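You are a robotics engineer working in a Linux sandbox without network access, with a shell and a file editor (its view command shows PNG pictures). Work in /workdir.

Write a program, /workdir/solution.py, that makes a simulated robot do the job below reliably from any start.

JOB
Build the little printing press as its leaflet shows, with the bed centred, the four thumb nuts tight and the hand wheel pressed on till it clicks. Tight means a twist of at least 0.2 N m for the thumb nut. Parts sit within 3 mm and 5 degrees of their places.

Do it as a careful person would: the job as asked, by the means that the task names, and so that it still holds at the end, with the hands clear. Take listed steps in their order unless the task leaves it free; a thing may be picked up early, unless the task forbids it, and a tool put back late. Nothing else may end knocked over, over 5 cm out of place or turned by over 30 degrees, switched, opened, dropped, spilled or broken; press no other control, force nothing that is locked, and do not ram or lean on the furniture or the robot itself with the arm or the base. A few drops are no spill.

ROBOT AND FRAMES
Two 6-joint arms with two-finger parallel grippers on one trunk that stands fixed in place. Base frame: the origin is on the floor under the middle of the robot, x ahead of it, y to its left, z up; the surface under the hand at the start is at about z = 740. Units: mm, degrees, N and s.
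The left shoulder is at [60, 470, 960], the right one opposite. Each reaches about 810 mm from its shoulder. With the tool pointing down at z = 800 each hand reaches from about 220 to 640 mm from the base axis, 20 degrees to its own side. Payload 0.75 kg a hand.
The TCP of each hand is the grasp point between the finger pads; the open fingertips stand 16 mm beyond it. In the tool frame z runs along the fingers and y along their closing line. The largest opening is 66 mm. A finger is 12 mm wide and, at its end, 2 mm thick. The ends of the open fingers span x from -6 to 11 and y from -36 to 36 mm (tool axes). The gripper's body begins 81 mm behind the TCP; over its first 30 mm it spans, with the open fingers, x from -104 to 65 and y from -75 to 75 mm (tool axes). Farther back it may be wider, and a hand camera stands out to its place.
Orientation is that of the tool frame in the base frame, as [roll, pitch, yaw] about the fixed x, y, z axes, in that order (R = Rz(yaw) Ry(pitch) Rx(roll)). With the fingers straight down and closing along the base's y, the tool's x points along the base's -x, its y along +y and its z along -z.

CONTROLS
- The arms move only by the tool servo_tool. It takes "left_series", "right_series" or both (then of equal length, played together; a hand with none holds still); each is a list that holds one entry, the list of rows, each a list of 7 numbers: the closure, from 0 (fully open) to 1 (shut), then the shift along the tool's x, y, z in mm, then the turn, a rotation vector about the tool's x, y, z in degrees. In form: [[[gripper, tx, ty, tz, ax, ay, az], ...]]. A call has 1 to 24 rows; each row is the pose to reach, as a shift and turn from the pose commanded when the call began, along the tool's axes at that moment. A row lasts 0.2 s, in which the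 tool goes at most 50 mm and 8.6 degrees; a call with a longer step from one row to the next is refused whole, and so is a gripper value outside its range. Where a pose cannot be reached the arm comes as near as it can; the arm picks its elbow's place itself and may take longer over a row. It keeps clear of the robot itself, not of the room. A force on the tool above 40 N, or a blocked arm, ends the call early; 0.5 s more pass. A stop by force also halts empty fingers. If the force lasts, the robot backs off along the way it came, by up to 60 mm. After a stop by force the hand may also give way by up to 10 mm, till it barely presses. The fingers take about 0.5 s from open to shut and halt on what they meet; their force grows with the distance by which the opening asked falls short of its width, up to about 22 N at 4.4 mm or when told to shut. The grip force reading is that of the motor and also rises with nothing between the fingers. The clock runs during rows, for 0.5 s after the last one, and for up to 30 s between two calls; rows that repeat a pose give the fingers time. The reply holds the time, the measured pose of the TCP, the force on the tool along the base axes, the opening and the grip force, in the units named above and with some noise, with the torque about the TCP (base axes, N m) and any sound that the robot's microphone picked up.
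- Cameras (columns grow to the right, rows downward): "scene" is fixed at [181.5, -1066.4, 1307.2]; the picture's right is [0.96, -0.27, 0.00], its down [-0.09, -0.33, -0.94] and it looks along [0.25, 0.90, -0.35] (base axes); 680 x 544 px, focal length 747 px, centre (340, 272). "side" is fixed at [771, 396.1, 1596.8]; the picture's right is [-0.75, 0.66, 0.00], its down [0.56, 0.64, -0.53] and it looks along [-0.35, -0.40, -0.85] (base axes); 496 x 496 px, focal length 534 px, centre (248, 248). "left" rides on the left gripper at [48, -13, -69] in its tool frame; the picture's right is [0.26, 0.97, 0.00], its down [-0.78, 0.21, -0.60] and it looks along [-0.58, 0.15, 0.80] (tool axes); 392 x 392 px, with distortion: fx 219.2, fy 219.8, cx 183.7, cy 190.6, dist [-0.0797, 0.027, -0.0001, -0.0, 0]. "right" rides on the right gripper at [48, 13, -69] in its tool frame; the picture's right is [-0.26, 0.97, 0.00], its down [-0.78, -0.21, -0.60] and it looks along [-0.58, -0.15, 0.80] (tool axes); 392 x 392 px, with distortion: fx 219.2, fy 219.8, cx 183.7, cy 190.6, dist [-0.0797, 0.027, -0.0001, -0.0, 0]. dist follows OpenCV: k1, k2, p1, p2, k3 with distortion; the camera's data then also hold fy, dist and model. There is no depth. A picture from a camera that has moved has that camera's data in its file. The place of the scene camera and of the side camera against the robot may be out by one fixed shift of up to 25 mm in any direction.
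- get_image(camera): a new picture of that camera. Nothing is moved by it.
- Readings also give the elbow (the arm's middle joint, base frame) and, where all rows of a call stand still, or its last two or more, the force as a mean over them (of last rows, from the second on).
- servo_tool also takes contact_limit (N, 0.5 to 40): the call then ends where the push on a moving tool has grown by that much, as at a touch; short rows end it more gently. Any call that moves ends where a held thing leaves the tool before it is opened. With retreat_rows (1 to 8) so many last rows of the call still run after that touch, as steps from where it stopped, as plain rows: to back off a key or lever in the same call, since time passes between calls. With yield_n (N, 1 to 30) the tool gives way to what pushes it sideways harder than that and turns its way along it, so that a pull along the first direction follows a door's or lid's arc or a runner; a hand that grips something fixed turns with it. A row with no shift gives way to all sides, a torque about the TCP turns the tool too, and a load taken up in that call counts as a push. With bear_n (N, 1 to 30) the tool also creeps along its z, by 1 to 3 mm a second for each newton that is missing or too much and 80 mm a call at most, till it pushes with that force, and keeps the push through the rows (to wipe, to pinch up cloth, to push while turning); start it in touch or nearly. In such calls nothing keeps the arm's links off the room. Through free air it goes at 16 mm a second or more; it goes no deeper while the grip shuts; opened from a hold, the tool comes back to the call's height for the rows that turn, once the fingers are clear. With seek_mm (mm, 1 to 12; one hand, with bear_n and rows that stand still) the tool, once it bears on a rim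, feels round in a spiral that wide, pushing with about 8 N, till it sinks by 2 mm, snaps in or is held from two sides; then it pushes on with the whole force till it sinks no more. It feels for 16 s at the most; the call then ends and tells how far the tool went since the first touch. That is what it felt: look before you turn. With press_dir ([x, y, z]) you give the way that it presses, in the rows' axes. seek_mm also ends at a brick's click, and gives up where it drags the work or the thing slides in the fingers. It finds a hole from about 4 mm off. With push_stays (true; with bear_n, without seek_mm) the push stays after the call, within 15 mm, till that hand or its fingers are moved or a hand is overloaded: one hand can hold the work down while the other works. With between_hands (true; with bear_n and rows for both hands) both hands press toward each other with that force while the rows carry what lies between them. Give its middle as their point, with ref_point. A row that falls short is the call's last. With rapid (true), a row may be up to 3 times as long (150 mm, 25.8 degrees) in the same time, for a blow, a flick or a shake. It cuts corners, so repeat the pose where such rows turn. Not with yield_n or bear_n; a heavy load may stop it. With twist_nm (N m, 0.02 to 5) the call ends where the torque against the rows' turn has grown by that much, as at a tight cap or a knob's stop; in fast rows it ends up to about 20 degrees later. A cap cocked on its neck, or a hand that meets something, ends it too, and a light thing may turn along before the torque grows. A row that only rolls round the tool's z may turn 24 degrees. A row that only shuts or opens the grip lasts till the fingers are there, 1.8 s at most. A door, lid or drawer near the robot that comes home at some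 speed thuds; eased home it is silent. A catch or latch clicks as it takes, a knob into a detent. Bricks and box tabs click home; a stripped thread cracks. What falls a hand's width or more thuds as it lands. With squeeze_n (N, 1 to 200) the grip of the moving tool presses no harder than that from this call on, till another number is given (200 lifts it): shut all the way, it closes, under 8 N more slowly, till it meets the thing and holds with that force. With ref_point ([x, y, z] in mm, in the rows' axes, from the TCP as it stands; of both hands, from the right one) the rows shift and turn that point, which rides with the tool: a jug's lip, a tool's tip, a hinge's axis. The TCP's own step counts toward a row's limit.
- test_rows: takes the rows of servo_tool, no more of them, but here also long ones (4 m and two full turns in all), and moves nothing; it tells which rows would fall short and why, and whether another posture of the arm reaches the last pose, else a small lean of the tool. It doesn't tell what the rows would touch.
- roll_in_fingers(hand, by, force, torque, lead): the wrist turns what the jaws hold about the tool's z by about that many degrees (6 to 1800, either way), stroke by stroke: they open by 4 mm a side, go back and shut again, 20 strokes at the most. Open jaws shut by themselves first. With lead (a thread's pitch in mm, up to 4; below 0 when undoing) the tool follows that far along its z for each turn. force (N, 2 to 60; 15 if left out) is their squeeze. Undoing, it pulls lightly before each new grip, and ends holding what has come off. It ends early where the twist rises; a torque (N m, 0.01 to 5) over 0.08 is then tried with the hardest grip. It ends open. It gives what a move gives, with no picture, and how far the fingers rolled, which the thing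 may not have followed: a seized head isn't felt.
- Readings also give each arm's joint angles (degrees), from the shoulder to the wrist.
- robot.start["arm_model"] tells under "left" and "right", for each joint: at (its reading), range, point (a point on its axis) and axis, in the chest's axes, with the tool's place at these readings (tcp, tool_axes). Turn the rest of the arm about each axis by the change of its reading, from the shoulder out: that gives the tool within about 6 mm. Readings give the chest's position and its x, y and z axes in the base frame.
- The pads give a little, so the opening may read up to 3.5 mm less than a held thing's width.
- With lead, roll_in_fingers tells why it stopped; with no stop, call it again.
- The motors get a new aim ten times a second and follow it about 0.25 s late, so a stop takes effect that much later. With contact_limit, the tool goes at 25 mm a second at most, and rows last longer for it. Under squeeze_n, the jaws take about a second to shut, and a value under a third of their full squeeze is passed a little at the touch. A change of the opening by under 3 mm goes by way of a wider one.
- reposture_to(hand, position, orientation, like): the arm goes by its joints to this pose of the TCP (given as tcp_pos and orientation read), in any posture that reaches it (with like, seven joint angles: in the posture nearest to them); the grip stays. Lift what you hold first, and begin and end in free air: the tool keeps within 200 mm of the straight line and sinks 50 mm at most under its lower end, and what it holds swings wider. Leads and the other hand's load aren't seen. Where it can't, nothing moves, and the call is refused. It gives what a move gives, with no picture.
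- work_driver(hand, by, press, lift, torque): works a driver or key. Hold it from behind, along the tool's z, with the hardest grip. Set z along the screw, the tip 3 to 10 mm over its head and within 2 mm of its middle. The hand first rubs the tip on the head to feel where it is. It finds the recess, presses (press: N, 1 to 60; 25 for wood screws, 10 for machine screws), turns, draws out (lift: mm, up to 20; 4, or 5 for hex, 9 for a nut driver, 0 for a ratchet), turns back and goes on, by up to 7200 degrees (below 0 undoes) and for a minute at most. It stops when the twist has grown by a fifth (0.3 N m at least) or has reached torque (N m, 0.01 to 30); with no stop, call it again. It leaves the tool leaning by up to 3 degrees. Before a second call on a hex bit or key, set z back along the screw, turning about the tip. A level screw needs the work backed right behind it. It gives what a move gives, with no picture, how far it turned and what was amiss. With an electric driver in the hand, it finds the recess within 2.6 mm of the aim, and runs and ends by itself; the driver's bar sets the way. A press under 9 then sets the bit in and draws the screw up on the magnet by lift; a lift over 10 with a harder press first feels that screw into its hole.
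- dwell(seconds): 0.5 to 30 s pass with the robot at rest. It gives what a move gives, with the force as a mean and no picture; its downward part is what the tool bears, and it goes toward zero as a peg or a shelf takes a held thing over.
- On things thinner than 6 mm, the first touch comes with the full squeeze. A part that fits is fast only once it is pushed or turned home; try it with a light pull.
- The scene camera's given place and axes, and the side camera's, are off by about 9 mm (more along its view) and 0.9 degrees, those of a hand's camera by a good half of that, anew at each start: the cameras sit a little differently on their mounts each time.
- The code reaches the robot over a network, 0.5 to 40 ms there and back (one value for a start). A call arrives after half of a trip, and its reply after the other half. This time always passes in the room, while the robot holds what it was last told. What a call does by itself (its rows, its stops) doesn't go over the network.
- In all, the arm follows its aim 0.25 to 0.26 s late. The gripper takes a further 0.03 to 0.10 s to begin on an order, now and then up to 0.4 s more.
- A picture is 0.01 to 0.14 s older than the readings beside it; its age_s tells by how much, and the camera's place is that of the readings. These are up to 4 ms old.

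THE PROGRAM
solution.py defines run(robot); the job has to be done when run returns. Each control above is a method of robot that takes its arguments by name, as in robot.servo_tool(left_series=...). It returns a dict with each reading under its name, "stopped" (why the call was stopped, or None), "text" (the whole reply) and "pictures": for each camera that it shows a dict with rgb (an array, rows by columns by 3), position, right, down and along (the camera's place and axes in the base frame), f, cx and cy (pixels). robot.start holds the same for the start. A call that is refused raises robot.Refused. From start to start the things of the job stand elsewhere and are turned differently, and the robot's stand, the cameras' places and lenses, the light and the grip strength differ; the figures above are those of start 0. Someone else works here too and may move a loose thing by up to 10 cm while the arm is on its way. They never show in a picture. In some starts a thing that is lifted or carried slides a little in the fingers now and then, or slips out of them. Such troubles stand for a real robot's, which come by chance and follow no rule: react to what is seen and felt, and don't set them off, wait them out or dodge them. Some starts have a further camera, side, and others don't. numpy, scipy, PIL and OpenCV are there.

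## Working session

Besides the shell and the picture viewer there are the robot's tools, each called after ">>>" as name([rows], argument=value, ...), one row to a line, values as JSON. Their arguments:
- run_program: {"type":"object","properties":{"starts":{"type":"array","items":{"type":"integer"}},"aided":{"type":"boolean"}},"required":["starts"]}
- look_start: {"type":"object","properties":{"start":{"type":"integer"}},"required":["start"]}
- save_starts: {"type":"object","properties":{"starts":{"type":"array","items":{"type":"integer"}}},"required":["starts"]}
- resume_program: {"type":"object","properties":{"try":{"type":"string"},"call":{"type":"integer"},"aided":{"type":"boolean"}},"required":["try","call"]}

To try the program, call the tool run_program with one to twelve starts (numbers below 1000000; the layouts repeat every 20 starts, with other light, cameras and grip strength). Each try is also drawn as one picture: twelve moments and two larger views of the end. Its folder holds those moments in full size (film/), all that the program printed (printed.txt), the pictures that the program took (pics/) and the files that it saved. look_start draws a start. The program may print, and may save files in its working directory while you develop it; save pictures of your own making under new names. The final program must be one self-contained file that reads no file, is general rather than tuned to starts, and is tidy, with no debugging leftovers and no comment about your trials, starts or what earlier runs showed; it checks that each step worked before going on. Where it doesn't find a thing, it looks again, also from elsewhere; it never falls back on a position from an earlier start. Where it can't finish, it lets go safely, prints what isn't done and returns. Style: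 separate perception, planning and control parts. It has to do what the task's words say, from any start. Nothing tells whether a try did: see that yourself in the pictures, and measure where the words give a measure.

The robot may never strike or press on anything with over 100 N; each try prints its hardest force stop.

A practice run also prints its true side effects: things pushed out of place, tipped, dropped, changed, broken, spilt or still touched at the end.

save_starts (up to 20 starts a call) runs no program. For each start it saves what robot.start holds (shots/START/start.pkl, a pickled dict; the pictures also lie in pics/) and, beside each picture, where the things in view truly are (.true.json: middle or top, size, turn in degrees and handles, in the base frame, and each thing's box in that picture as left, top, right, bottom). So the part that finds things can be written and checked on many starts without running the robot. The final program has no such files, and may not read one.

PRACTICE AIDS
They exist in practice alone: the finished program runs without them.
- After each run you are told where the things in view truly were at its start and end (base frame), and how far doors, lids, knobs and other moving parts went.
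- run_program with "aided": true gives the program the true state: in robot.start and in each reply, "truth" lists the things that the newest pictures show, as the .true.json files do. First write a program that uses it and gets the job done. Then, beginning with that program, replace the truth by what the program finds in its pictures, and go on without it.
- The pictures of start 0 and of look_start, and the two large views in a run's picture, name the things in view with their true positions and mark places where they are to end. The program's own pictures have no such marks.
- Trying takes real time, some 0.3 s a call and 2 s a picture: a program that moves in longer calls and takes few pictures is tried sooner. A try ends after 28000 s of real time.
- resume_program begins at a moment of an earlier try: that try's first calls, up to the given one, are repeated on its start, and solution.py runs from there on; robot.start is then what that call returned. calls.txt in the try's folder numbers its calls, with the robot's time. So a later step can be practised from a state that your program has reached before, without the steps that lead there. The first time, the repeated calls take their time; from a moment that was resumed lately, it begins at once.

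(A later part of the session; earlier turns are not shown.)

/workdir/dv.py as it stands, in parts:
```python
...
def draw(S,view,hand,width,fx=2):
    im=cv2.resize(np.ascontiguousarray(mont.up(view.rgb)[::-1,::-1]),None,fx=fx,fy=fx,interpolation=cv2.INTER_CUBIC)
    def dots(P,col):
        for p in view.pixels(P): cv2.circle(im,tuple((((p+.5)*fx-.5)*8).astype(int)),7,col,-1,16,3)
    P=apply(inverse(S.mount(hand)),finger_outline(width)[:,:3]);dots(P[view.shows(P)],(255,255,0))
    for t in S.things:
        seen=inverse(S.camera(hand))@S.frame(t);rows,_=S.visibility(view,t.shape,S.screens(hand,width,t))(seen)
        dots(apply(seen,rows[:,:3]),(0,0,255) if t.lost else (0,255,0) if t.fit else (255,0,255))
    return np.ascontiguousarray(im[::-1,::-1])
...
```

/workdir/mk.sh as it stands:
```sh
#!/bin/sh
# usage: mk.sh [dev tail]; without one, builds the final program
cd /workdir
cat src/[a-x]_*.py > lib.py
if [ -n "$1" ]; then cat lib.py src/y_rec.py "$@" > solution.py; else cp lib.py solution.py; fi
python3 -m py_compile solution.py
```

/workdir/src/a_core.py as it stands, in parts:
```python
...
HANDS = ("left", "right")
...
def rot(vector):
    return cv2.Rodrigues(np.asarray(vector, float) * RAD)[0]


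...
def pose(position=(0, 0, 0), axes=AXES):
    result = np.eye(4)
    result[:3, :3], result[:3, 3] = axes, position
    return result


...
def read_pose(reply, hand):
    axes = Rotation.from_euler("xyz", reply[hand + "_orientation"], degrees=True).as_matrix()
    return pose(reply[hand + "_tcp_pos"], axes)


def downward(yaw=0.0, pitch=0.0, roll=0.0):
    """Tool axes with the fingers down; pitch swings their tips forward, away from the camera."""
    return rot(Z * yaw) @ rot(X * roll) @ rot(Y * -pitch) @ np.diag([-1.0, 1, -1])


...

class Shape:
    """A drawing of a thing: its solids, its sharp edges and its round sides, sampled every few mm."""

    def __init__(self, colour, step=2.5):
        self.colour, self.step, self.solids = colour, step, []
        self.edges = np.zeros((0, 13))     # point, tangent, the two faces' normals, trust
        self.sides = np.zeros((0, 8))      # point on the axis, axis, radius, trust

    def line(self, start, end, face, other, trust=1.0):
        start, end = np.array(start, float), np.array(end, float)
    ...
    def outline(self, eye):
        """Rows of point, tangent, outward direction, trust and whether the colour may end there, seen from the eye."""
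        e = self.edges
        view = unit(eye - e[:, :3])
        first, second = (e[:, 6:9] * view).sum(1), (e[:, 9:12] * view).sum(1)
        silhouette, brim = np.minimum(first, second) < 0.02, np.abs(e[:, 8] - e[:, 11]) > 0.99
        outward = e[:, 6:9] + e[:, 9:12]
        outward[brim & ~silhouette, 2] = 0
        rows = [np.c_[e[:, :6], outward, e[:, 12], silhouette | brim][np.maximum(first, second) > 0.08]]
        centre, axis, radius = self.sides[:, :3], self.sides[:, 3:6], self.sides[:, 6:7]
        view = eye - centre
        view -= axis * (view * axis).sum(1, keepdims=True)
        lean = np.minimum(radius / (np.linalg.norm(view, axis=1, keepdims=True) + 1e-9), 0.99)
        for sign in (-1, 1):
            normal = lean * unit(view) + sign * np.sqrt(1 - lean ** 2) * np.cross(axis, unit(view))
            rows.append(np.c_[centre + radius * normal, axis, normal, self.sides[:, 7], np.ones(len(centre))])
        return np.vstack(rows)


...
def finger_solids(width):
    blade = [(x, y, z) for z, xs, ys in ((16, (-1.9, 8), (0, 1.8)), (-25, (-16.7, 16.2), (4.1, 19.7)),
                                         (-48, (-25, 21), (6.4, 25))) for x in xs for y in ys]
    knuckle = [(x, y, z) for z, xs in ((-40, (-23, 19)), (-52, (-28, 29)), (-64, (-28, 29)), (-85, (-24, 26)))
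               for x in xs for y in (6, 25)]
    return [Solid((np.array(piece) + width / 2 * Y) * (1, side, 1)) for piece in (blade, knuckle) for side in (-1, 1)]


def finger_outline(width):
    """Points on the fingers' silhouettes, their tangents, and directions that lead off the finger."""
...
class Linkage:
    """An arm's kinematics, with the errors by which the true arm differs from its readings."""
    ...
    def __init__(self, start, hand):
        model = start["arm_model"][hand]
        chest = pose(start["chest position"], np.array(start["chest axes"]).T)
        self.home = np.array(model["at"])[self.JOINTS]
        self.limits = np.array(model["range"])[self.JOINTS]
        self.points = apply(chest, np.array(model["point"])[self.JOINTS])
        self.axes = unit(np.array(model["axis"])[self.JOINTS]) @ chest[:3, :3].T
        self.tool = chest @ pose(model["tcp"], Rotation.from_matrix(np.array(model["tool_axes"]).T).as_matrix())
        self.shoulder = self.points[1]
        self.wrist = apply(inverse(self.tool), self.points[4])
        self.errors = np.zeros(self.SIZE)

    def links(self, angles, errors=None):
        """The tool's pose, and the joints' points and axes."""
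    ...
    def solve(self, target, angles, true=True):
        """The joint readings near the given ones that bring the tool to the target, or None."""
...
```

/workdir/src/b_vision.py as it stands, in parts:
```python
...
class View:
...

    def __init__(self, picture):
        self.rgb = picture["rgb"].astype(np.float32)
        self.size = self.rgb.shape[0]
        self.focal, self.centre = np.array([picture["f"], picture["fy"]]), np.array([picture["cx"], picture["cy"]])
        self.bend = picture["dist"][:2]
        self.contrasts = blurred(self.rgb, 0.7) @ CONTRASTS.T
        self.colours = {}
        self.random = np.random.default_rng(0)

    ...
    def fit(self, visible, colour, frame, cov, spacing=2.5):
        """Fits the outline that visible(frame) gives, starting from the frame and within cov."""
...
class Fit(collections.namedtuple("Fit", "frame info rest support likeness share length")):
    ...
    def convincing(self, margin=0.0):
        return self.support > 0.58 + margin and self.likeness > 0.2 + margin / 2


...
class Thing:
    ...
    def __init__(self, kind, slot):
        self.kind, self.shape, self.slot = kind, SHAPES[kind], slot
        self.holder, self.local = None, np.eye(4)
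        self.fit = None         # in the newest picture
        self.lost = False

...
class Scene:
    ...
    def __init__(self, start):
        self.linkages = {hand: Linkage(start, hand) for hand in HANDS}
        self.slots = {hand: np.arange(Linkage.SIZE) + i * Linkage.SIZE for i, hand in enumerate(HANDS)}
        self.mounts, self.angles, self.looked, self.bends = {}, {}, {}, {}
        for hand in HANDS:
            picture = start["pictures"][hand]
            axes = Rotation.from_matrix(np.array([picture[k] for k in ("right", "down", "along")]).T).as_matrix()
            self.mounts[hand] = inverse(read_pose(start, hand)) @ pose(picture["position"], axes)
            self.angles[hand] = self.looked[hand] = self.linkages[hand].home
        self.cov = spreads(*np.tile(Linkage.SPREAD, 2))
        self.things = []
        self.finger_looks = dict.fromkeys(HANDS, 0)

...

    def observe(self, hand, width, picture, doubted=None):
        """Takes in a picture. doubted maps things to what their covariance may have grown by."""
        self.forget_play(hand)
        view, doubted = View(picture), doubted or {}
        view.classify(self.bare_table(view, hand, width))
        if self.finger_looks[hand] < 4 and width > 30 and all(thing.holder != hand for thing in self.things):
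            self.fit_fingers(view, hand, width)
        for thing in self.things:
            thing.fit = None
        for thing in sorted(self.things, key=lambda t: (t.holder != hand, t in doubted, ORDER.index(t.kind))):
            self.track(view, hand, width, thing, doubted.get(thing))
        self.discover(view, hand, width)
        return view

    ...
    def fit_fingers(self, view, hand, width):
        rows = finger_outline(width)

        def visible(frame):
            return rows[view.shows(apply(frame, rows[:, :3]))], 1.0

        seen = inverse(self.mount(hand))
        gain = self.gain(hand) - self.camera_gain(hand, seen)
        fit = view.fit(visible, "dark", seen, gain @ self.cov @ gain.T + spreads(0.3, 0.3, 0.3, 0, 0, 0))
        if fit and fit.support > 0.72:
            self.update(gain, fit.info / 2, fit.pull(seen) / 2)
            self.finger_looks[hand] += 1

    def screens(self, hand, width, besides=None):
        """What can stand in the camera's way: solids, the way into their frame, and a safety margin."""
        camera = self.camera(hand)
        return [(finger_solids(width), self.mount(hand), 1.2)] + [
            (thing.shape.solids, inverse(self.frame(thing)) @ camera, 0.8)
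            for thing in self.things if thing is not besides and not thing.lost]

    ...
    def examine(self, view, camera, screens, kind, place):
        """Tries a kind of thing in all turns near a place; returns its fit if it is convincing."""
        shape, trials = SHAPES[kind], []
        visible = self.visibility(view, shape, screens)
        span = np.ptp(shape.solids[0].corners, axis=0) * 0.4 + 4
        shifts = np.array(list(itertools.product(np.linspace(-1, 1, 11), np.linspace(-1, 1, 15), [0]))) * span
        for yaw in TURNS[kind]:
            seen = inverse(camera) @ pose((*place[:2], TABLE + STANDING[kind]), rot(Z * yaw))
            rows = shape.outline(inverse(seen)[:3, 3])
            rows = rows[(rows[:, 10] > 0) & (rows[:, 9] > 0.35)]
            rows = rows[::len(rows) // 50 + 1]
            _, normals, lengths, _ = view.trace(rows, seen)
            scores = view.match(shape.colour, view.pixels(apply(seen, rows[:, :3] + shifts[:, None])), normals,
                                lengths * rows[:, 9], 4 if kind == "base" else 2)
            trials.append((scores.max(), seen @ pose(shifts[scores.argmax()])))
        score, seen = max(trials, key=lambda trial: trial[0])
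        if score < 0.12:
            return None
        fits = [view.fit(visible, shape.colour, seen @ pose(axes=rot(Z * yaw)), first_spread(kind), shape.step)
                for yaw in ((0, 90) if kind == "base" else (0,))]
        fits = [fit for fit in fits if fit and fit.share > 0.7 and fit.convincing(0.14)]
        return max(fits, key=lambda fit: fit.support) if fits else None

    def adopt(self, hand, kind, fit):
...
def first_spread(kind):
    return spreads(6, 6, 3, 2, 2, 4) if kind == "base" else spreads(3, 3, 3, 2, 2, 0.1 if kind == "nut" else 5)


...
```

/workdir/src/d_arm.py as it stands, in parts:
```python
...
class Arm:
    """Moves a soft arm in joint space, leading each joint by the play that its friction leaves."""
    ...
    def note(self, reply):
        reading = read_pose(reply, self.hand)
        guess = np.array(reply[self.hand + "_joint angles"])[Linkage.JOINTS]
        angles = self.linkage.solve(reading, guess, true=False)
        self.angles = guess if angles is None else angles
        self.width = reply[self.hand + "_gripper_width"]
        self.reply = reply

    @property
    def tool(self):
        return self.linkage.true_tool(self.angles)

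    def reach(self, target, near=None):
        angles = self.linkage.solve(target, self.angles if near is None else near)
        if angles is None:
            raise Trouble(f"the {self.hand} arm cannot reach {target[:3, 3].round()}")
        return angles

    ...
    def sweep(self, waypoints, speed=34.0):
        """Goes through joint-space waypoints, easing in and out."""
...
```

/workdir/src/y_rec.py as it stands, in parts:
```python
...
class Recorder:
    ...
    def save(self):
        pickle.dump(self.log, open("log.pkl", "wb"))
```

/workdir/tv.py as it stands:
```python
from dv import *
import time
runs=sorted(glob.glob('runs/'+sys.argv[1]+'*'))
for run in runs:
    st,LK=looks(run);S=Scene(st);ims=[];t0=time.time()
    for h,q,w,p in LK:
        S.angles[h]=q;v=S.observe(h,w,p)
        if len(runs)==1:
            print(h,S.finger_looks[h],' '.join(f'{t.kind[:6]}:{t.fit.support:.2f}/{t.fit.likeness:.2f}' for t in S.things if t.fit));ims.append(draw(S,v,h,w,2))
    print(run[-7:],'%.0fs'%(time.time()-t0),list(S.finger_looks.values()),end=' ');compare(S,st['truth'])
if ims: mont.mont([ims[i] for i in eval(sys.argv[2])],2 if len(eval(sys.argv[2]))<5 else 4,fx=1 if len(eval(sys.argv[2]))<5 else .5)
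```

View /workdir/v/a.png

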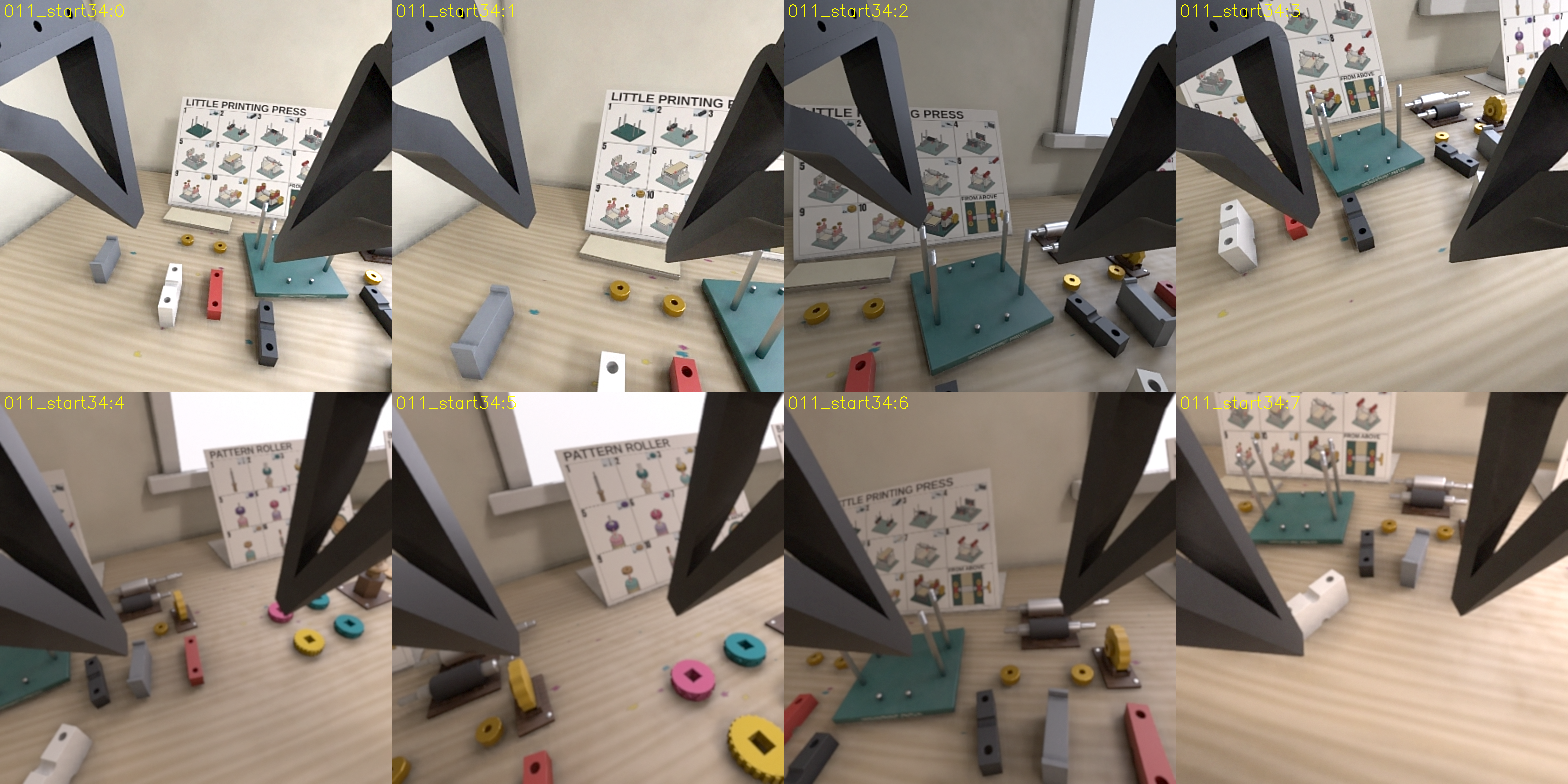

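View /workdir/v/leaflet.png

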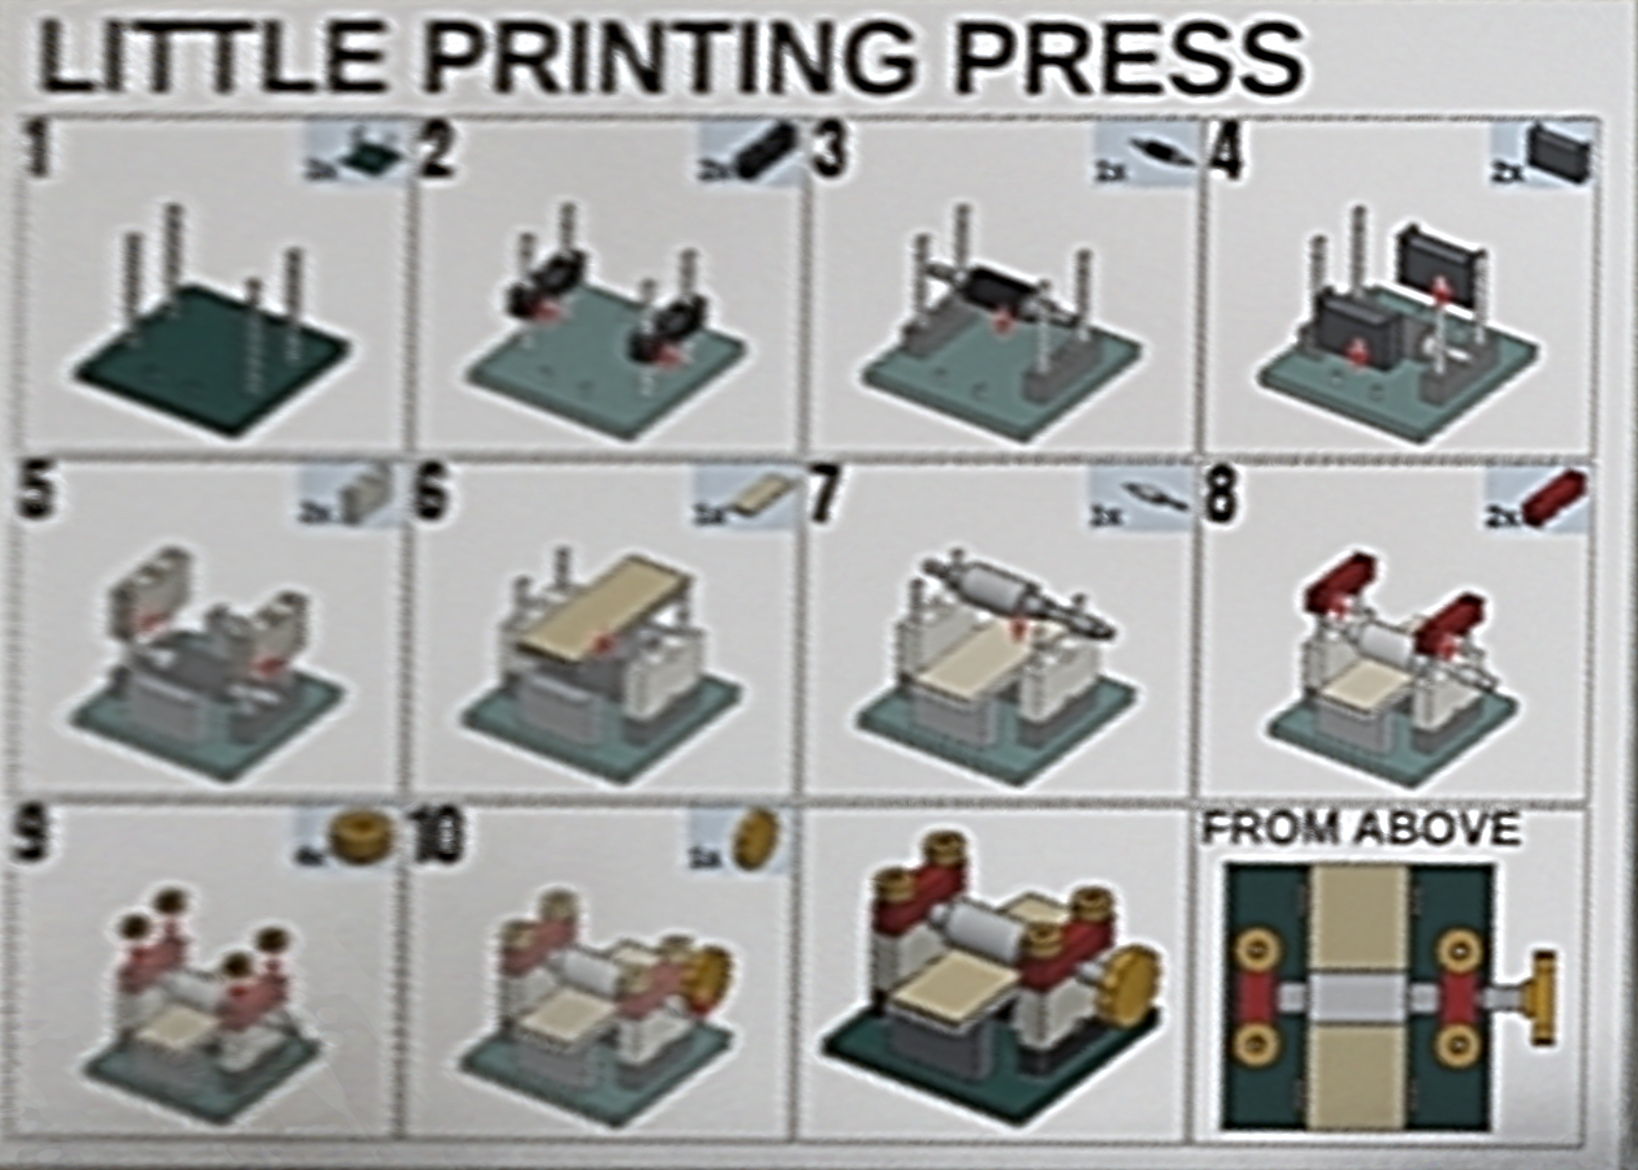

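View /workdir/start0/pics/000_side.png

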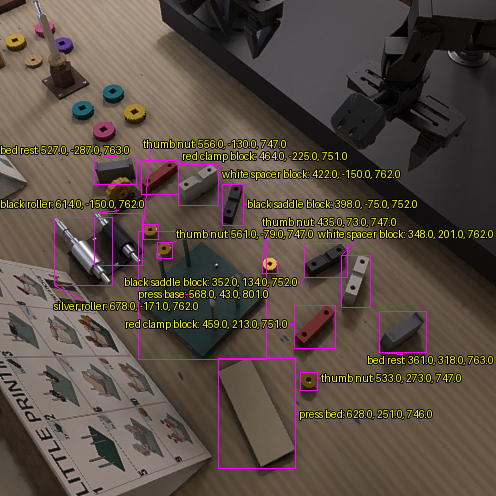

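```bash
cd /workdir; python3 - <<'E'
import re
a=open('src/a_core.py').read()
a=a.replace('''        silhouette, brim = np.minimum(first, second) < 0.02, np.abs(e[:, 8] - e[:, 11]) > 0.99
''','''        silhouette = np.minimum(first, second) < 0.02
        brim = (np.abs(e[:, 8] - e[:, 11]) > 0.99) & (self.colour in PALE)
''')
a=a.replace('''class Shape:
''','''PALE = ("white", "cream")       # colours that show on top faces only: in shade they look like the table


class Shape:
''')
a=a.replace('''        self.errors = np.zeros(self.SIZE)

''','''        self.hand, self.errors = hand, np.zeros(self.SIZE)
        self.read(start)

    def read(self, reply):
        """Takes the joint angles, refined by the tool's finer reading, and the opening from a reply."""
        rough = np.array(reply[self.hand + "_joint angles"])[self.JOINTS]
        fine = self.solve(read_pose(reply, self.hand), rough, true=False)
        self.angles, self.width = rough if fine is None else fine, reply[self.hand + "_gripper_width"]

''')
open('src/a_core.py','w').write(a)
b=open('src/b_vision.py').read()
b=b.replace("self.mounts, self.angles, self.looked, self.bends = {}, {}, {}, {}","self.mounts, self.looked, self.bends = {}, {}, {}")
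b=b.replace("self.angles[hand] = self.looked[hand] = self.linkages[hand].home","self.looked[hand] = self.linkages[hand].angles")
b=re.sub(r"self\.angles\[(\w+)\]",r"self.linkages[\1].angles",b)
b=b.replace("hand, width, ","hand, ").replace("hand, width)","hand)")
b=b.replace("< 4 and width > 30 and","< 4 and self.linkages[hand].width > 30 and").replace("rows = finger_outline(width)","rows = finger_outline(self.linkages[hand].width)").replace("finger_solids(width)","finger_solids(self.linkages[hand].width)")
b=b.replace('''        fits = [view.fit(visible, shape.colour, seen @ pose(axes=rot(Z * yaw)), first_spread(kind), shape.step)
                for yaw in ((0, 90) if kind == "base" else (0,))]
        fits = [fit for fit in fits if fit and fit.share > 0.7 and fit.convincing(0.14)]
        return max(fits, key=lambda fit: fit.support) if fits else None
''','''        fit = view.fit(visible, shape.colour, seen, first_spread(kind), shape.step)
        return fit if fit and fit.share > 0.7 and fit.convincing(0.14) else None
''')
open('src/b_vision.py','w').write(b)
d=open('src/d_arm.py').read()
i=d.index("    def __init__");j=d.index("    @property")
d=d[:i]+'''    def __init__(self, robot, hand, linkages):
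        self.robot, self.hand, self.linkages, self.linkage = robot, hand, linkages, linkages[hand]
        self.reply = robot.start
        self.command = self.angles.copy()
        self.play = self.PLAY.copy()
        self.sense = np.zeros(6)
        self.closure = 0.0

    def note(self, reply):
        for linkage in self.linkages.values():
            linkage.read(reply)
        self.reply = reply

    @property
    def angles(self):
        return self.linkage.angles

'''+d[j:]
open('src/d_arm.py','w').write(d)
v=open('dv.py').read()
v=v.replace("S.screens(hand,width,t)","S.screens(hand,t)")
open('dv.py','w').write(v)
t=open('tv.py').read()
t=t.replace("S.angles[h]=q;v=S.observe(h,w,p)","S.linkages[h].angles=q;S.linkages[h].width=w;v=S.observe(h,p)")
open('tv.py','w').write(t)
E
cat > t_survey.py <<'E'
def run(robot):
    robot = Recorder(robot)
    K = {h: Linkage(robot.start, h) for h in HANDS}
    arms = {h: Arm(robot, h, K) for h in HANDS}
    def go(a, x, y, z, yaw, pitch):
        s = 1 if a.hand == "left" else -1
        q = a.reach(pose((x, s * y, z), downward(s * yaw, pitch)))
        a.sweep([q]); 
        return q
    go(arms["right"], 230, 380, 980, 0, 10)
    for h in HANDS:
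        a = arms[h]
        for p in ((340, 110, 930, -15, -5), (450, 110, 930, -20, 0), (550, 220, 910, -5, 0), (480, 300, 920, 0, -5), (340, 300, 930, 0, -10)):
            q = go(a, *p); robot.get_image(camera=h)
        go(a, 230, 380, 980, 0, 10)
    robot.save()
E
./mk.sh t_survey.py; python3 tv.py 011 "range(8)" | cut -c1-330
```

```text
start24 7s [4, 4] shift [ -8.4 -10.5  -0. ] rms 1.1 bad [('black roller', [-3.7, 0.3, 1.7], 0.4)] missing ['silver roller']
start25 6s [4, 4] shift [ 2.2 -8.3 -0. ] rms 1.0 bad [('rest', [-63.6, -288.2, 0.8], -13.3), ('black roller', [-5.0, 1.0, 2.2], 2.4)] missing ['saddle', 'silver roller']
start27 8s [4, 4] shift [ 5.3  3.3 -0. ] rms 1.1 bad [('rest', [10.2, -296.1, 0.3], -27.2), ('black roller', [-2.6, -0.0, 1.4], 0.2)] missing ['saddle', 'silver roller']
start28 10s [4, 4] shift [-1.3 -1.9 -0. ] rms 0.7 bad [('black roller', [-2.0, -0.5, 1.4], -2.0)] missing ['silver roller']
start29 8s [4, 4] shift [-2.7  2.   0. ] rms 0.8 bad [('black roller', [-3.6, 0.2, 1.6], 0.3)] missing ['silver roller']
start32 7s [4, 2] shift [ 2.2 -3.9  0. ] rms 0.8 bad [('black roller', [-3.3, -0.1, 1.6], -0.4)] missing ['silver roller']
start33 8s [4, 4] shift [-4.1 -3.3 -0. ] rms 0.9 bad [('black roller', [-2.8, 0.4, 1.7], 0.6)] missing ['silver roller']
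start34 10s [4, 4] shift [-2.4 11.1 -0. ] rms 1.1 bad [('rest', [-2.5, -0.8, 0.2], -1.3)] missing ['spacer', 'silver roller']
start37 6s [4, 4] shift [ 2.6  3.2 -0. ] rms 0.9 bad [] missing ['silver roller']
start38 6s [4, 4] shift [-5.3 -4.2 -0. ] rms 1.0 bad [('spacer', [11.3, -8.4, 0.2], -0.0), ('black roller', [-4.3, 1.2, 1.3], 1.4)] missing ['silver roller']
```

>>> run_program(starts=[44,45,47,48,49,52,53,54,57,58], aided=true)

```text
start 44: the program ran to its end; ended at 24 s after 23 calls; force stops 0; side effects: none; picture: runs/012_start44/film.png
truly, at the start (base frame, mm): press base middle [541.0, 38.0, 801.0], turned -95.0 degrees; black saddle block middle [462.0, 208.0, 752.0], turned -100.0 degrees; white spacer block middle [357.0, 148.0, 762.0], turned -54.0 degrees; red clamp block middle [406.0, 294.0, 751.0], turned -89.0 degrees; bed rest middle [479.0, 250.0, 763.0], turned 0.0 degrees; black saddle block middle [387.0, -12.0, 752.0], turned -117.0 degrees; white spacer block middle [354.0, -133.0, 762.0], turned -74.0 degrees; red clamp block middle [415.0, -198.0, 751.0], turned -109.0 degrees; bed rest middle [503.0, -304.0, 763.0], turned -26.0 degrees; black roller middle [614.0, -150.0, 762.0], turned -180.0 degrees; silver roller middle [678.0, -170.0, 762.0], turned 180.0 degrees; press bed middle [645.0, 226.0, 746.0], turned 12.0 degrees; thumb nut middle [561.0, 179.0, 747.0], turned 89.0 degrees; thumb nut middle [557.0, 291.0, 747.0], turned 110.0 degrees; thumb nut middle [484.0, -126.0, 747.0], turned 85.0 degrees; thumb nut middle [556.0, -95.0, 747.0], turned 60.0 degrees
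truly, at the end (base frame, mm): press base middle [541.0, 38.0, 801.0], turned -95.0 degrees; black saddle block middle [462.0, 208.0, 752.0], turned -100.0 degrees; white spacer block middle [357.0, 148.0, 762.0], turned -54.0 degrees; red clamp block middle [406.0, 294.0, 751.0], turned -89.0 degrees; bed rest middle [479.0, 250.0, 763.0], turned 0.0 degrees; black saddle block middle [387.0, -12.0, 752.0], turned -117.0 degrees; white spacer block middle [354.0, -133.0, 762.0], turned -74.0 degrees; red clamp block middle [415.0, -198.0, 751.0], turned -109.0 degrees; bed rest middle [503.0, -304.0, 763.0], turned -26.0 degrees; black roller middle [614.0, -150.0, 762.0], turned -180.0 degrees; silver roller middle [678.0, -170.0, 762.0], turned 180.0 degrees; press bed middle [645.0, 226.0, 746.0], turned 12.0 degrees; thumb nut middle [561.0, 179.0, 747.0], turned 89.0 degrees; thumb nut middle [557.0, 291.0, 747.0], turned 110.0 degrees; thumb nut middle [484.0, -126.0, 747.0], turned 85.0 degrees; thumb nut middle [556.0, -95.0, 747.0], turned 60.0 degrees

start 45: the program ran to its end; ended at 24 s after 23 calls; force stops 0; side effects: none; picture: runs/012_start45/film.png
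truly, at the start (base frame, mm): press base middle [552.0, 51.0, 801.0], turned -75.0 degrees; black saddle block middle [375.0, 70.0, 752.0], turned -88.0 degrees; white spacer block middle [440.0, 254.0, 762.0], turned -82.0 degrees; red clamp block middle [459.0, 309.0, 751.0], turned -84.0 degrees; bed rest middle [426.0, 368.0, 763.0], turned 16.0 degrees; black saddle block middle [397.0, -78.0, 752.0], turned -89.0 degrees; white spacer block middle [391.0, -142.0, 762.0], turned -100.0 degrees; red clamp block middle [434.0, -240.0, 751.0], turned -89.0 degrees; bed rest middle [582.0, -308.0, 763.0], turned -27.0 degrees; black roller middle [614.0, -150.0, 762.0], turned 180.0 degrees; silver roller middle [678.0, -171.0, 762.0], turned 180.0 degrees; press bed middle [614.0, 315.0, 746.0], turned -3.0 degrees; thumb nut middle [536.0, 180.0, 747.0], turned 91.0 degrees; thumb nut middle [543.0, 253.0, 747.0], turned 103.0 degrees; thumb nut middle [545.0, -79.0, 747.0], turned 77.0 degrees; thumb nut middle [485.0, -153.0, 747.0], turned 102.0 degrees
truly, at the end (base frame, mm): press base middle [552.0, 51.0, 801.0], turned -75.0 degrees; black saddle block middle [375.0, 70.0, 752.0], turned -88.0 degrees; white spacer block middle [440.0, 254.0, 762.0], turned -82.0 degrees; red clamp block middle [459.0, 309.0, 751.0], turned -84.0 degrees; bed rest middle [426.0, 368.0, 763.0], turned 16.0 degrees; black saddle block middle [397.0, -78.0, 752.0], turned -89.0 degrees; white spacer block middle [391.0, -142.0, 762.0], turned -100.0 degrees; red clamp block middle [434.0, -240.0, 751.0], turned -89.0 degrees; bed rest middle [582.0, -308.0, 763.0], turned -27.0 degrees; black roller middle [614.0, -150.0, 762.0], turned 180.0 degrees; silver roller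 middle [678.0, -171.0, 762.0], turned 180.0 degrees; press bed middle [614.0, 315.0, 746.0], turned -3.0 degrees; thumb nut middle [536.0, 180.0, 747.0], turned 91.0 degrees; thumb nut middle [543.0, 253.0, 747.0], turned 103.0 degrees; thumb nut middle [545.0, -79.0, 747.0], turned 77.0 degrees; thumb nut middle [485.0, -153.0, 747.0], turned 102.0 degrees

start 47: the program ran to its end; ended at 24 s after 23 calls; force stops 0; side effects: none; picture: runs/012_start47/film.png
truly, at the start (base frame, mm): press base middle [544.0, 55.0, 801.0], turned -92.0 degrees; black saddle block middle [366.0, 67.0, 752.0], turned -100.0 degrees; white spacer block middle [409.0, 255.0, 762.0], turned -91.0 degrees; red clamp block middle [335.0, 162.0, 751.0], turned -121.0 degrees; bed rest middle [347.0, 370.0, 763.0], turned 17.0 degrees; black saddle block middle [491.0, -72.0, 752.0], turned -66.0 degrees; white spacer block middle [347.0, -15.0, 762.0], turned -62.0 degrees; red clamp block middle [391.0, -83.0, 751.0], turned -75.0 degrees; bed rest middle [390.0, -254.0, 763.0], turned -29.0 degrees; black roller middle [614.0, -150.0, 762.0], turned 180.0 degrees; silver roller middle [678.0, -171.0, 762.0], turned 180.0 degrees; press bed middle [648.0, 274.0, 746.0], turned 19.0 degrees; thumb nut middle [540.0, 168.0, 747.0], turned 90.0 degrees; thumb nut middle [552.0, 268.0, 747.0], turned 108.0 degrees; thumb nut middle [563.0, -63.0, 747.0], turned 91.0 degrees; thumb nut middle [516.0, -148.0, 747.0], turned 107.0 degrees
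truly, at the end (base frame, mm): press base middle [544.0, 55.0, 801.0], turned -92.0 degrees; black saddle block middle [366.0, 67.0, 752.0], turned -100.0 degrees; white spacer block middle [409.0, 255.0, 762.0], turned -91.0 degrees; red clamp block middle [335.0, 162.0, 751.0], turned -121.0 degrees; bed rest middle [347.0, 370.0, 763.0], turned 17.0 degrees; black saddle block middle [491.0, -72.0, 752.0], turned -66.0 degrees; white spacer block middle [347.0, -15.0, 762.0], turned -62.0 degrees; red clamp block middle [391.0, -83.0, 751.0], turned -75.0 degrees; bed rest middle [390.0, -254.0, 763.0], turned -29.0 degrees; black roller middle [614.0, -150.0, 762.0], turned 180.0 degrees; silver roller middle [678.0, -171.0, 762.0], turned 180.0 degrees; press bed middle [648.0, 274.0, 746.0], turned 19.0 degrees; thumb nut middle [540.0, 168.0, 747.0], turned 90.0 degrees; thumb nut middle [552.0, 268.0, 747.0], turned 108.0 degrees; thumb nut middle [563.0, -63.0, 747.0], turned 91.0 degrees; thumb nut middle [516.0, -148.0, 747.0], turned 107.0 degrees

start 48: the program ran to its end; ended at 24 s after 23 calls; force stops 0; side effects: none; picture: runs/012_start48/film.png
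truly, at the start (base frame, mm): press base middle [481.0, 50.0, 801.0], turned -77.0 degrees; black saddle block middle [402.0, 188.0, 752.0], turned -77.0 degrees; white spacer block middle [325.0, 111.0, 762.0], turned -104.0 degrees; red clamp block middle [431.0, 297.0, 751.0], turned -90.0 degrees; bed rest middle [429.0, 356.0, 763.0], turned 28.0 degrees; black saddle block middle [444.0, -82.0, 752.0], turned -75.0 degrees; white spacer block middle [420.0, -152.0, 762.0], turned -94.0 degrees; red clamp block middle [436.0, -228.0, 751.0], turned -78.0 degrees; bed rest middle [455.0, -308.0, 763.0], turned 5.0 degrees; black roller middle [614.0, -150.0, 762.0], turned 180.0 degrees; silver roller middle [678.0, -171.0, 762.0], turned 180.0 degrees; press bed middle [669.0, 212.0, 746.0], turned -5.0 degrees; thumb nut middle [586.0, 191.0, 747.0], turned 72.0 degrees; thumb nut middle [495.0, 246.0, 747.0], turned 99.0 degrees; thumb nut middle [538.0, -97.0, 747.0], turned 93.0 degrees; thumb nut middle [497.0, -142.0, 747.0], turned 87.0 degrees
truly, at the end (base frame, mm): press base middle [481.0, 50.0, 801.0], turned -77.0 degrees; black saddle block middle [402.0, 188.0, 752.0], turned -77.0 degrees; white spacer block middle [325.0, 111.0, 762.0], turned -104.0 degrees; red clamp block middle [431.0, 297.0, 751.0], turned -90.0 degrees; bed rest middle [429.0, 356.0, 763.0], turned 28.0 degrees; black saddle block middle [444.0, -82.0, 752.0], turned -75.0 degrees; white spacer block middle [420.0, -152.0, 762.0], turned -94.0 degrees; red clamp block middle [436.0, -228.0, 751.0], turned -78.0 degrees; bed rest middle [455.0, -308.0, 763.0], turned 5.0 degrees; black roller middle [614.0, -150.0, 762.0], turned 180.0 degrees; silver roller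 middle [678.0, -171.0, 762.0], turned 180.0 degrees; press bed middle [669.0, 212.0, 746.0], turned -5.0 degrees; thumb nut middle [586.0, 191.0, 747.0], turned 72.0 degrees; thumb nut middle [495.0, 246.0, 747.0], turned 99.0 degrees; thumb nut middle [538.0, -97.0, 747.0], turned 93.0 degrees; thumb nut middle [497.0, -142.0, 747.0], turned 87.0 degrees

start 49: the program ran to its end; ended at 25 s after 23 calls; force stops 0; side effects: none; picture: runs/012_start49/film.png
truly, at the start (base frame, mm): press base middle [572.0, 52.0, 801.0], turned -91.0 degrees; black saddle block middle [412.0, 48.0, 752.0], turned -61.0 degrees; white spacer block middle [470.0, 239.0, 762.0], turned -63.0 degrees; red clamp block middle [363.0, 207.0, 751.0], turned -102.0 degrees; bed rest middle [508.0, 382.0, 763.0], turned 20.0 degrees; black saddle block middle [449.0, -91.0, 752.0], turned -105.0 degrees; white spacer block middle [387.0, -25.0, 762.0], turned -98.0 degrees; red clamp block middle [331.0, -108.0, 751.0], turned -118.0 degrees; bed rest middle [359.0, -245.0, 763.0], turned -11.0 degrees; black roller middle [614.0, -150.0, 762.0], turned 180.0 degrees; silver roller middle [678.0, -171.0, 762.0], turned 180.0 degrees; press bed middle [645.0, 269.0, 746.0], turned -27.0 degrees; thumb nut middle [451.0, 134.0, 747.0], turned 85.0 degrees; thumb nut middle [546.0, 293.0, 747.0], turned 97.0 degrees; thumb nut middle [540.0, -105.0, 747.0], turned 92.0 degrees; thumb nut middle [546.0, -161.0, 747.0], turned 86.0 degrees
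truly, at the end (base frame, mm): press base middle [572.0, 52.0, 801.0], turned -91.0 degrees; black saddle block middle [412.0, 48.0, 752.0], turned -61.0 degrees; white spacer block middle [470.0, 239.0, 762.0], turned -63.0 degrees; red clamp block middle [363.0, 207.0, 751.0], turned -102.0 degrees; bed rest middle [508.0, 382.0, 763.0], turned 20.0 degrees; black saddle block middle [449.0, -91.0, 752.0], turned -105.0 degrees; white spacer block middle [387.0, -25.0, 762.0], turned -98.0 degrees; red clamp block middle [331.0, -108.0, 751.0], turned -118.0 degrees; bed rest middle [359.0, -245.0, 763.0], turned -11.0 degrees; black roller middle [614.0, -150.0, 762.0], turned 180.0 degrees; silver roller middle [678.0, -171.0, 762.0], turned 180.0 degrees; press bed middle [645.0, 269.0, 746.0], turned -27.0 degrees; thumb nut middle [451.0, 134.0, 747.0], turned 85.0 degrees; thumb nut middle [546.0, 293.0, 747.0], turned 97.0 degrees; thumb nut middle [540.0, -105.0, 747.0], turned 92.0 degrees; thumb nut middle [546.0, -161.0, 747.0], turned 86.0 degrees

start 52: the program ran to its end; ended at 24 s after 23 calls; force stops 0; side effects: none; picture: runs/012_start52/film.png
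truly, at the start (base frame, mm): press base middle [571.0, 43.0, 801.0], turned -82.0 degrees; black saddle block middle [453.0, 175.0, 752.0], turned -88.0 degrees; white spacer block middle [475.0, 238.0, 762.0], turned -80.0 degrees; red clamp block middle [370.0, 222.0, 751.0], turned -76.0 degrees; bed rest middle [564.0, 401.0, 763.0], turned 3.0 degrees; black saddle block middle [497.0, -142.0, 752.0], turned -91.0 degrees; white spacer block middle [331.0, -89.0, 762.0], turned -114.0 degrees; red clamp block middle [460.0, -191.0, 751.0], turned -102.0 degrees; bed rest middle [376.0, -262.0, 763.0], turned -31.0 degrees; black roller middle [614.0, -150.0, 762.0], turned 180.0 degrees; silver roller middle [678.0, -171.0, 762.0], turned 180.0 degrees; press bed middle [645.0, 282.0, 746.0], turned -12.0 degrees; thumb nut middle [424.0, 130.0, 747.0], turned 92.0 degrees; thumb nut middle [548.0, 193.0, 747.0], turned 91.0 degrees; thumb nut middle [530.0, -83.0, 747.0], turned 99.0 degrees; thumb nut middle [430.0, -20.0, 747.0], turned 122.0 degrees
truly, at the end (base frame, mm): press base middle [571.0, 43.0, 801.0], turned -82.0 degrees; black saddle block middle [453.0, 175.0, 752.0], turned -88.0 degrees; white spacer block middle [475.0, 238.0, 762.0], turned -80.0 degrees; red clamp block middle [370.0, 222.0, 751.0], turned -76.0 degrees; bed rest middle [564.0, 401.0, 763.0], turned 3.0 degrees; black saddle block middle [497.0, -142.0, 752.0], turned -91.0 degrees; white spacer block middle [331.0, -89.0, 762.0], turned -114.0 degrees; red clamp block middle [460.0, -191.0, 751.0], turned -102.0 degrees; bed rest middle [376.0, -262.0, 763.0], turned -31.0 degrees; black roller middle [614.0, -150.0, 762.0], turned 180.0 degrees; silver roller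 middle [678.0, -171.0, 762.0], turned 180.0 degrees; press bed middle [645.0, 282.0, 746.0], turned -12.0 degrees; thumb nut middle [424.0, 130.0, 747.0], turned 92.0 degrees; thumb nut middle [548.0, 193.0, 747.0], turned 91.0 degrees; thumb nut middle [530.0, -83.0, 747.0], turned 99.0 degrees; thumb nut middle [430.0, -20.0, 747.0], turned 122.0 degrees

start 53: the program ran to its end; ended at 23 s after 23 calls; force stops 0; side effects: none; picture: runs/012_start53/film.png
truly, at the start (base frame, mm): press base middle [560.0, 50.0, 801.0], turned -90.0 degrees; black saddle block middle [481.0, 237.0, 752.0], turned -60.0 degrees; white spacer block middle [377.0, 124.0, 762.0], turned -67.0 degrees; red clamp block middle [442.0, 297.0, 751.0], turned -81.0 degrees; bed rest middle [399.0, 371.0, 763.0], turned 34.0 degrees; black saddle block middle [434.0, -82.0, 752.0], turned -81.0 degrees; white spacer block middle [324.0, -49.0, 762.0], turned -96.0 degrees; red clamp block middle [433.0, -239.0, 751.0], turned -111.0 degrees; bed rest middle [551.0, -311.0, 763.0], turned -21.0 degrees; black roller middle [614.0, -150.0, 762.0], turned 180.0 degrees; silver roller middle [678.0, -171.0, 762.0], turned 180.0 degrees; press bed middle [622.0, 269.0, 746.0], turned 9.0 degrees; thumb nut middle [530.0, 173.0, 747.0], turned 81.0 degrees; thumb nut middle [550.0, 262.0, 747.0], turned 92.0 degrees; thumb nut middle [563.0, -85.0, 747.0], turned 73.0 degrees; thumb nut middle [480.0, -142.0, 747.0], turned 70.0 degrees
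truly, at the end (base frame, mm): press base middle [560.0, 50.0, 801.0], turned -90.0 degrees; black saddle block middle [481.0, 237.0, 752.0], turned -60.0 degrees; white spacer block middle [377.0, 124.0, 762.0], turned -67.0 degrees; red clamp block middle [442.0, 297.0, 751.0], turned -81.0 degrees; bed rest middle [399.0, 371.0, 763.0], turned 34.0 degrees; black saddle block middle [434.0, -82.0, 752.0], turned -81.0 degrees; white spacer block middle [324.0, -49.0, 762.0], turned -96.0 degrees; red clamp block middle [433.0, -239.0, 751.0], turned -111.0 degrees; bed rest middle [551.0, -311.0, 763.0], turned -21.0 degrees; black roller middle [614.0, -150.0, 762.0], turned 180.0 degrees; silver roller middle [678.0, -171.0, 762.0], turned 180.0 degrees; press bed middle [622.0, 269.0, 746.0], turned 9.0 degrees; thumb nut middle [530.0, 173.0, 747.0], turned 81.0 degrees; thumb nut middle [550.0, 262.0, 747.0], turned 92.0 degrees; thumb nut middle [563.0, -85.0, 747.0], turned 73.0 degrees; thumb nut middle [480.0, -142.0, 747.0], turned 70.0 degrees

start 54: the program ran to its end; ended at 24 s after 23 calls; force stops 0; side effects: none; picture: runs/012_start54/film.png
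truly, at the start (base frame, mm): press base middle [549.0, 65.0, 801.0], turned -82.0 degrees; black saddle block middle [399.0, 119.0, 752.0], turned -90.0 degrees; white spacer block middle [426.0, 262.0, 762.0], turned -84.0 degrees; red clamp block middle [449.0, 196.0, 751.0], turned -86.0 degrees; bed rest middle [471.0, 394.0, 763.0], turned 8.0 degrees; black saddle block middle [460.0, -71.0, 752.0], turned -78.0 degrees; white spacer block middle [348.0, -37.0, 762.0], turned -120.0 degrees; red clamp block middle [442.0, -221.0, 751.0], turned -99.0 degrees; bed rest middle [449.0, -141.0, 763.0], turned -10.0 degrees; black roller middle [614.0, -150.0, 762.0], turned -180.0 degrees; silver roller middle [678.0, -170.0, 762.0], turned 180.0 degrees; press bed middle [655.0, 263.0, 746.0], turned -5.0 degrees; thumb nut middle [562.0, 201.0, 747.0], turned 98.0 degrees; thumb nut middle [570.0, 270.0, 747.0], turned 108.0 degrees; thumb nut middle [534.0, -91.0, 747.0], turned 99.0 degrees; thumb nut middle [532.0, -183.0, 747.0], turned 65.0 degrees
truly, at the end (base frame, mm): press base middle [549.0, 65.0, 801.0], turned -82.0 degrees; black saddle block middle [399.0, 119.0, 752.0], turned -90.0 degrees; white spacer block middle [426.0, 262.0, 762.0], turned -84.0 degrees; red clamp block middle [449.0, 196.0, 751.0], turned -86.0 degrees; bed rest middle [471.0, 394.0, 763.0], turned 8.0 degrees; black saddle block middle [460.0, -71.0, 752.0], turned -78.0 degrees; white spacer block middle [348.0, -37.0, 762.0], turned -120.0 degrees; red clamp block middle [442.0, -221.0, 751.0], turned -99.0 degrees; bed rest middle [449.0, -141.0, 763.0], turned -10.0 degrees; black roller middle [614.0, -150.0, 762.0], turned -180.0 degrees; silver roller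 middle [678.0, -170.0, 762.0], turned 180.0 degrees; press bed middle [655.0, 263.0, 746.0], turned -5.0 degrees; thumb nut middle [562.0, 201.0, 747.0], turned 98.0 degrees; thumb nut middle [570.0, 270.0, 747.0], turned 108.0 degrees; thumb nut middle [534.0, -91.0, 747.0], turned 99.0 degrees; thumb nut middle [532.0, -183.0, 747.0], turned 65.0 degrees

start 57: the program ran to its end; ended at 23 s after 23 calls; force stops 0; side effects: none; picture: runs/012_start57/film.png
truly, at the start (base frame, mm): press base middle [498.0, 52.0, 801.0], turned -78.0 degrees; black saddle block middle [437.0, 174.0, 752.0], turned -91.0 degrees; white spacer block middle [332.0, 166.0, 762.0], turned -94.0 degrees; red clamp block middle [509.0, 345.0, 751.0], turned -64.0 degrees; bed rest middle [357.0, 293.0, 763.0], turned 19.0 degrees; black saddle block middle [457.0, -80.0, 752.0], turned -85.0 degrees; white spacer block middle [476.0, -140.0, 762.0], turned -105.0 degrees; red clamp block middle [387.0, -204.0, 751.0], turned -62.0 degrees; bed rest middle [390.0, -266.0, 763.0], turned 5.0 degrees; black roller middle [614.0, -150.0, 762.0], turned 180.0 degrees; silver roller middle [678.0, -171.0, 762.0], turned 180.0 degrees; press bed middle [653.0, 286.0, 746.0], turned -5.0 degrees; thumb nut middle [485.0, 228.0, 747.0], turned 64.0 degrees; thumb nut middle [633.0, 157.0, 747.0], turned 90.0 degrees; thumb nut middle [531.0, -77.0, 747.0], turned 84.0 degrees; thumb nut middle [553.0, -146.0, 747.0], turned 81.0 degrees
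truly, at the end (base frame, mm): press base middle [498.0, 52.0, 801.0], turned -78.0 degrees; black saddle block middle [437.0, 174.0, 752.0], turned -91.0 degrees; white spacer block middle [332.0, 166.0, 762.0], turned -94.0 degrees; red clamp block middle [509.0, 345.0, 751.0], turned -64.0 degrees; bed rest middle [357.0, 293.0, 763.0], turned 19.0 degrees; black saddle block middle [457.0, -80.0, 752.0], turned -85.0 degrees; white spacer block middle [476.0, -140.0, 762.0], turned -105.0 degrees; red clamp block middle [387.0, -204.0, 751.0], turned -62.0 degrees; bed rest middle [390.0, -266.0, 763.0], turned 5.0 degrees; black roller middle [614.0, -150.0, 762.0], turned 180.0 degrees; silver roller middle [678.0, -171.0, 762.0], turned 180.0 degrees; press bed middle [653.0, 286.0, 746.0], turned -5.0 degrees; thumb nut middle [485.0, 228.0, 747.0], turned 64.0 degrees; thumb nut middle [633.0, 157.0, 747.0], turned 90.0 degrees; thumb nut middle [531.0, -77.0, 747.0], turned 84.0 degrees; thumb nut middle [553.0, -146.0, 747.0], turned 81.0 degrees

start 58: the program ran to its end; ended at 23 s after 23 calls; force stops 0; side effects: none; picture: runs/012_start58/film.png
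truly, at the start (base frame, mm): press base middle [567.0, 50.0, 801.0], turned -74.0 degrees; black saddle block middle [400.0, 191.0, 752.0], turned -105.0 degrees; white spacer block middle [330.0, 114.0, 762.0], turned -129.0 degrees; red clamp block middle [387.0, 319.0, 751.0], turned -105.0 degrees; bed rest middle [483.0, 356.0, 763.0], turned -25.0 degrees; black saddle block middle [382.0, -38.0, 752.0], turned -104.0 degrees; white spacer block middle [403.0, -147.0, 762.0], turned -115.0 degrees; red clamp block middle [458.0, -240.0, 751.0], turned -101.0 degrees; bed rest middle [494.0, -297.0, 763.0], turned 11.0 degrees; black roller middle [614.0, -150.0, 762.0], turned 180.0 degrees; silver roller middle [678.0, -171.0, 762.0], turned 180.0 degrees; press bed middle [633.0, 276.0, 746.0], turned 8.0 degrees; thumb nut middle [532.0, 178.0, 747.0], turned 91.0 degrees; thumb nut middle [466.0, 256.0, 747.0], turned 114.0 degrees; thumb nut middle [559.0, -94.0, 747.0], turned 93.0 degrees; thumb nut middle [495.0, -136.0, 747.0], turned 89.0 degrees
truly, at the end (base frame, mm): press base middle [567.0, 50.0, 801.0], turned -74.0 degrees; black saddle block middle [400.0, 191.0, 752.0], turned -105.0 degrees; white spacer block middle [330.0, 114.0, 762.0], turned -129.0 degrees; red clamp block middle [387.0, 319.0, 751.0], turned -105.0 degrees; bed rest middle [483.0, 356.0, 763.0], turned -25.0 degrees; black saddle block middle [382.0, -38.0, 752.0], turned -104.0 degrees; white spacer block middle [403.0, -147.0, 762.0], turned -115.0 degrees; red clamp block middle [458.0, -240.0, 751.0], turned -101.0 degrees; bed rest middle [494.0, -297.0, 763.0], turned 11.0 degrees; black roller middle [614.0, -150.0, 762.0], turned 180.0 degrees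; silver roller middle [678.0, -171.0, 762.0], turned 180.0 degrees; press bed middle [633.0, 276.0, 746.0], turned 8.0 degrees; thumb nut middle [532.0, 178.0, 747.0], turned 91.0 degrees; thumb nut middle [466.0, 256.0, 747.0], turned 114.0 degrees; thumb nut middle [559.0, -94.0, 747.0], turned 93.0 degrees; thumb nut middle [495.0, -136.0, 747.0], turned 89.0 degrees
```

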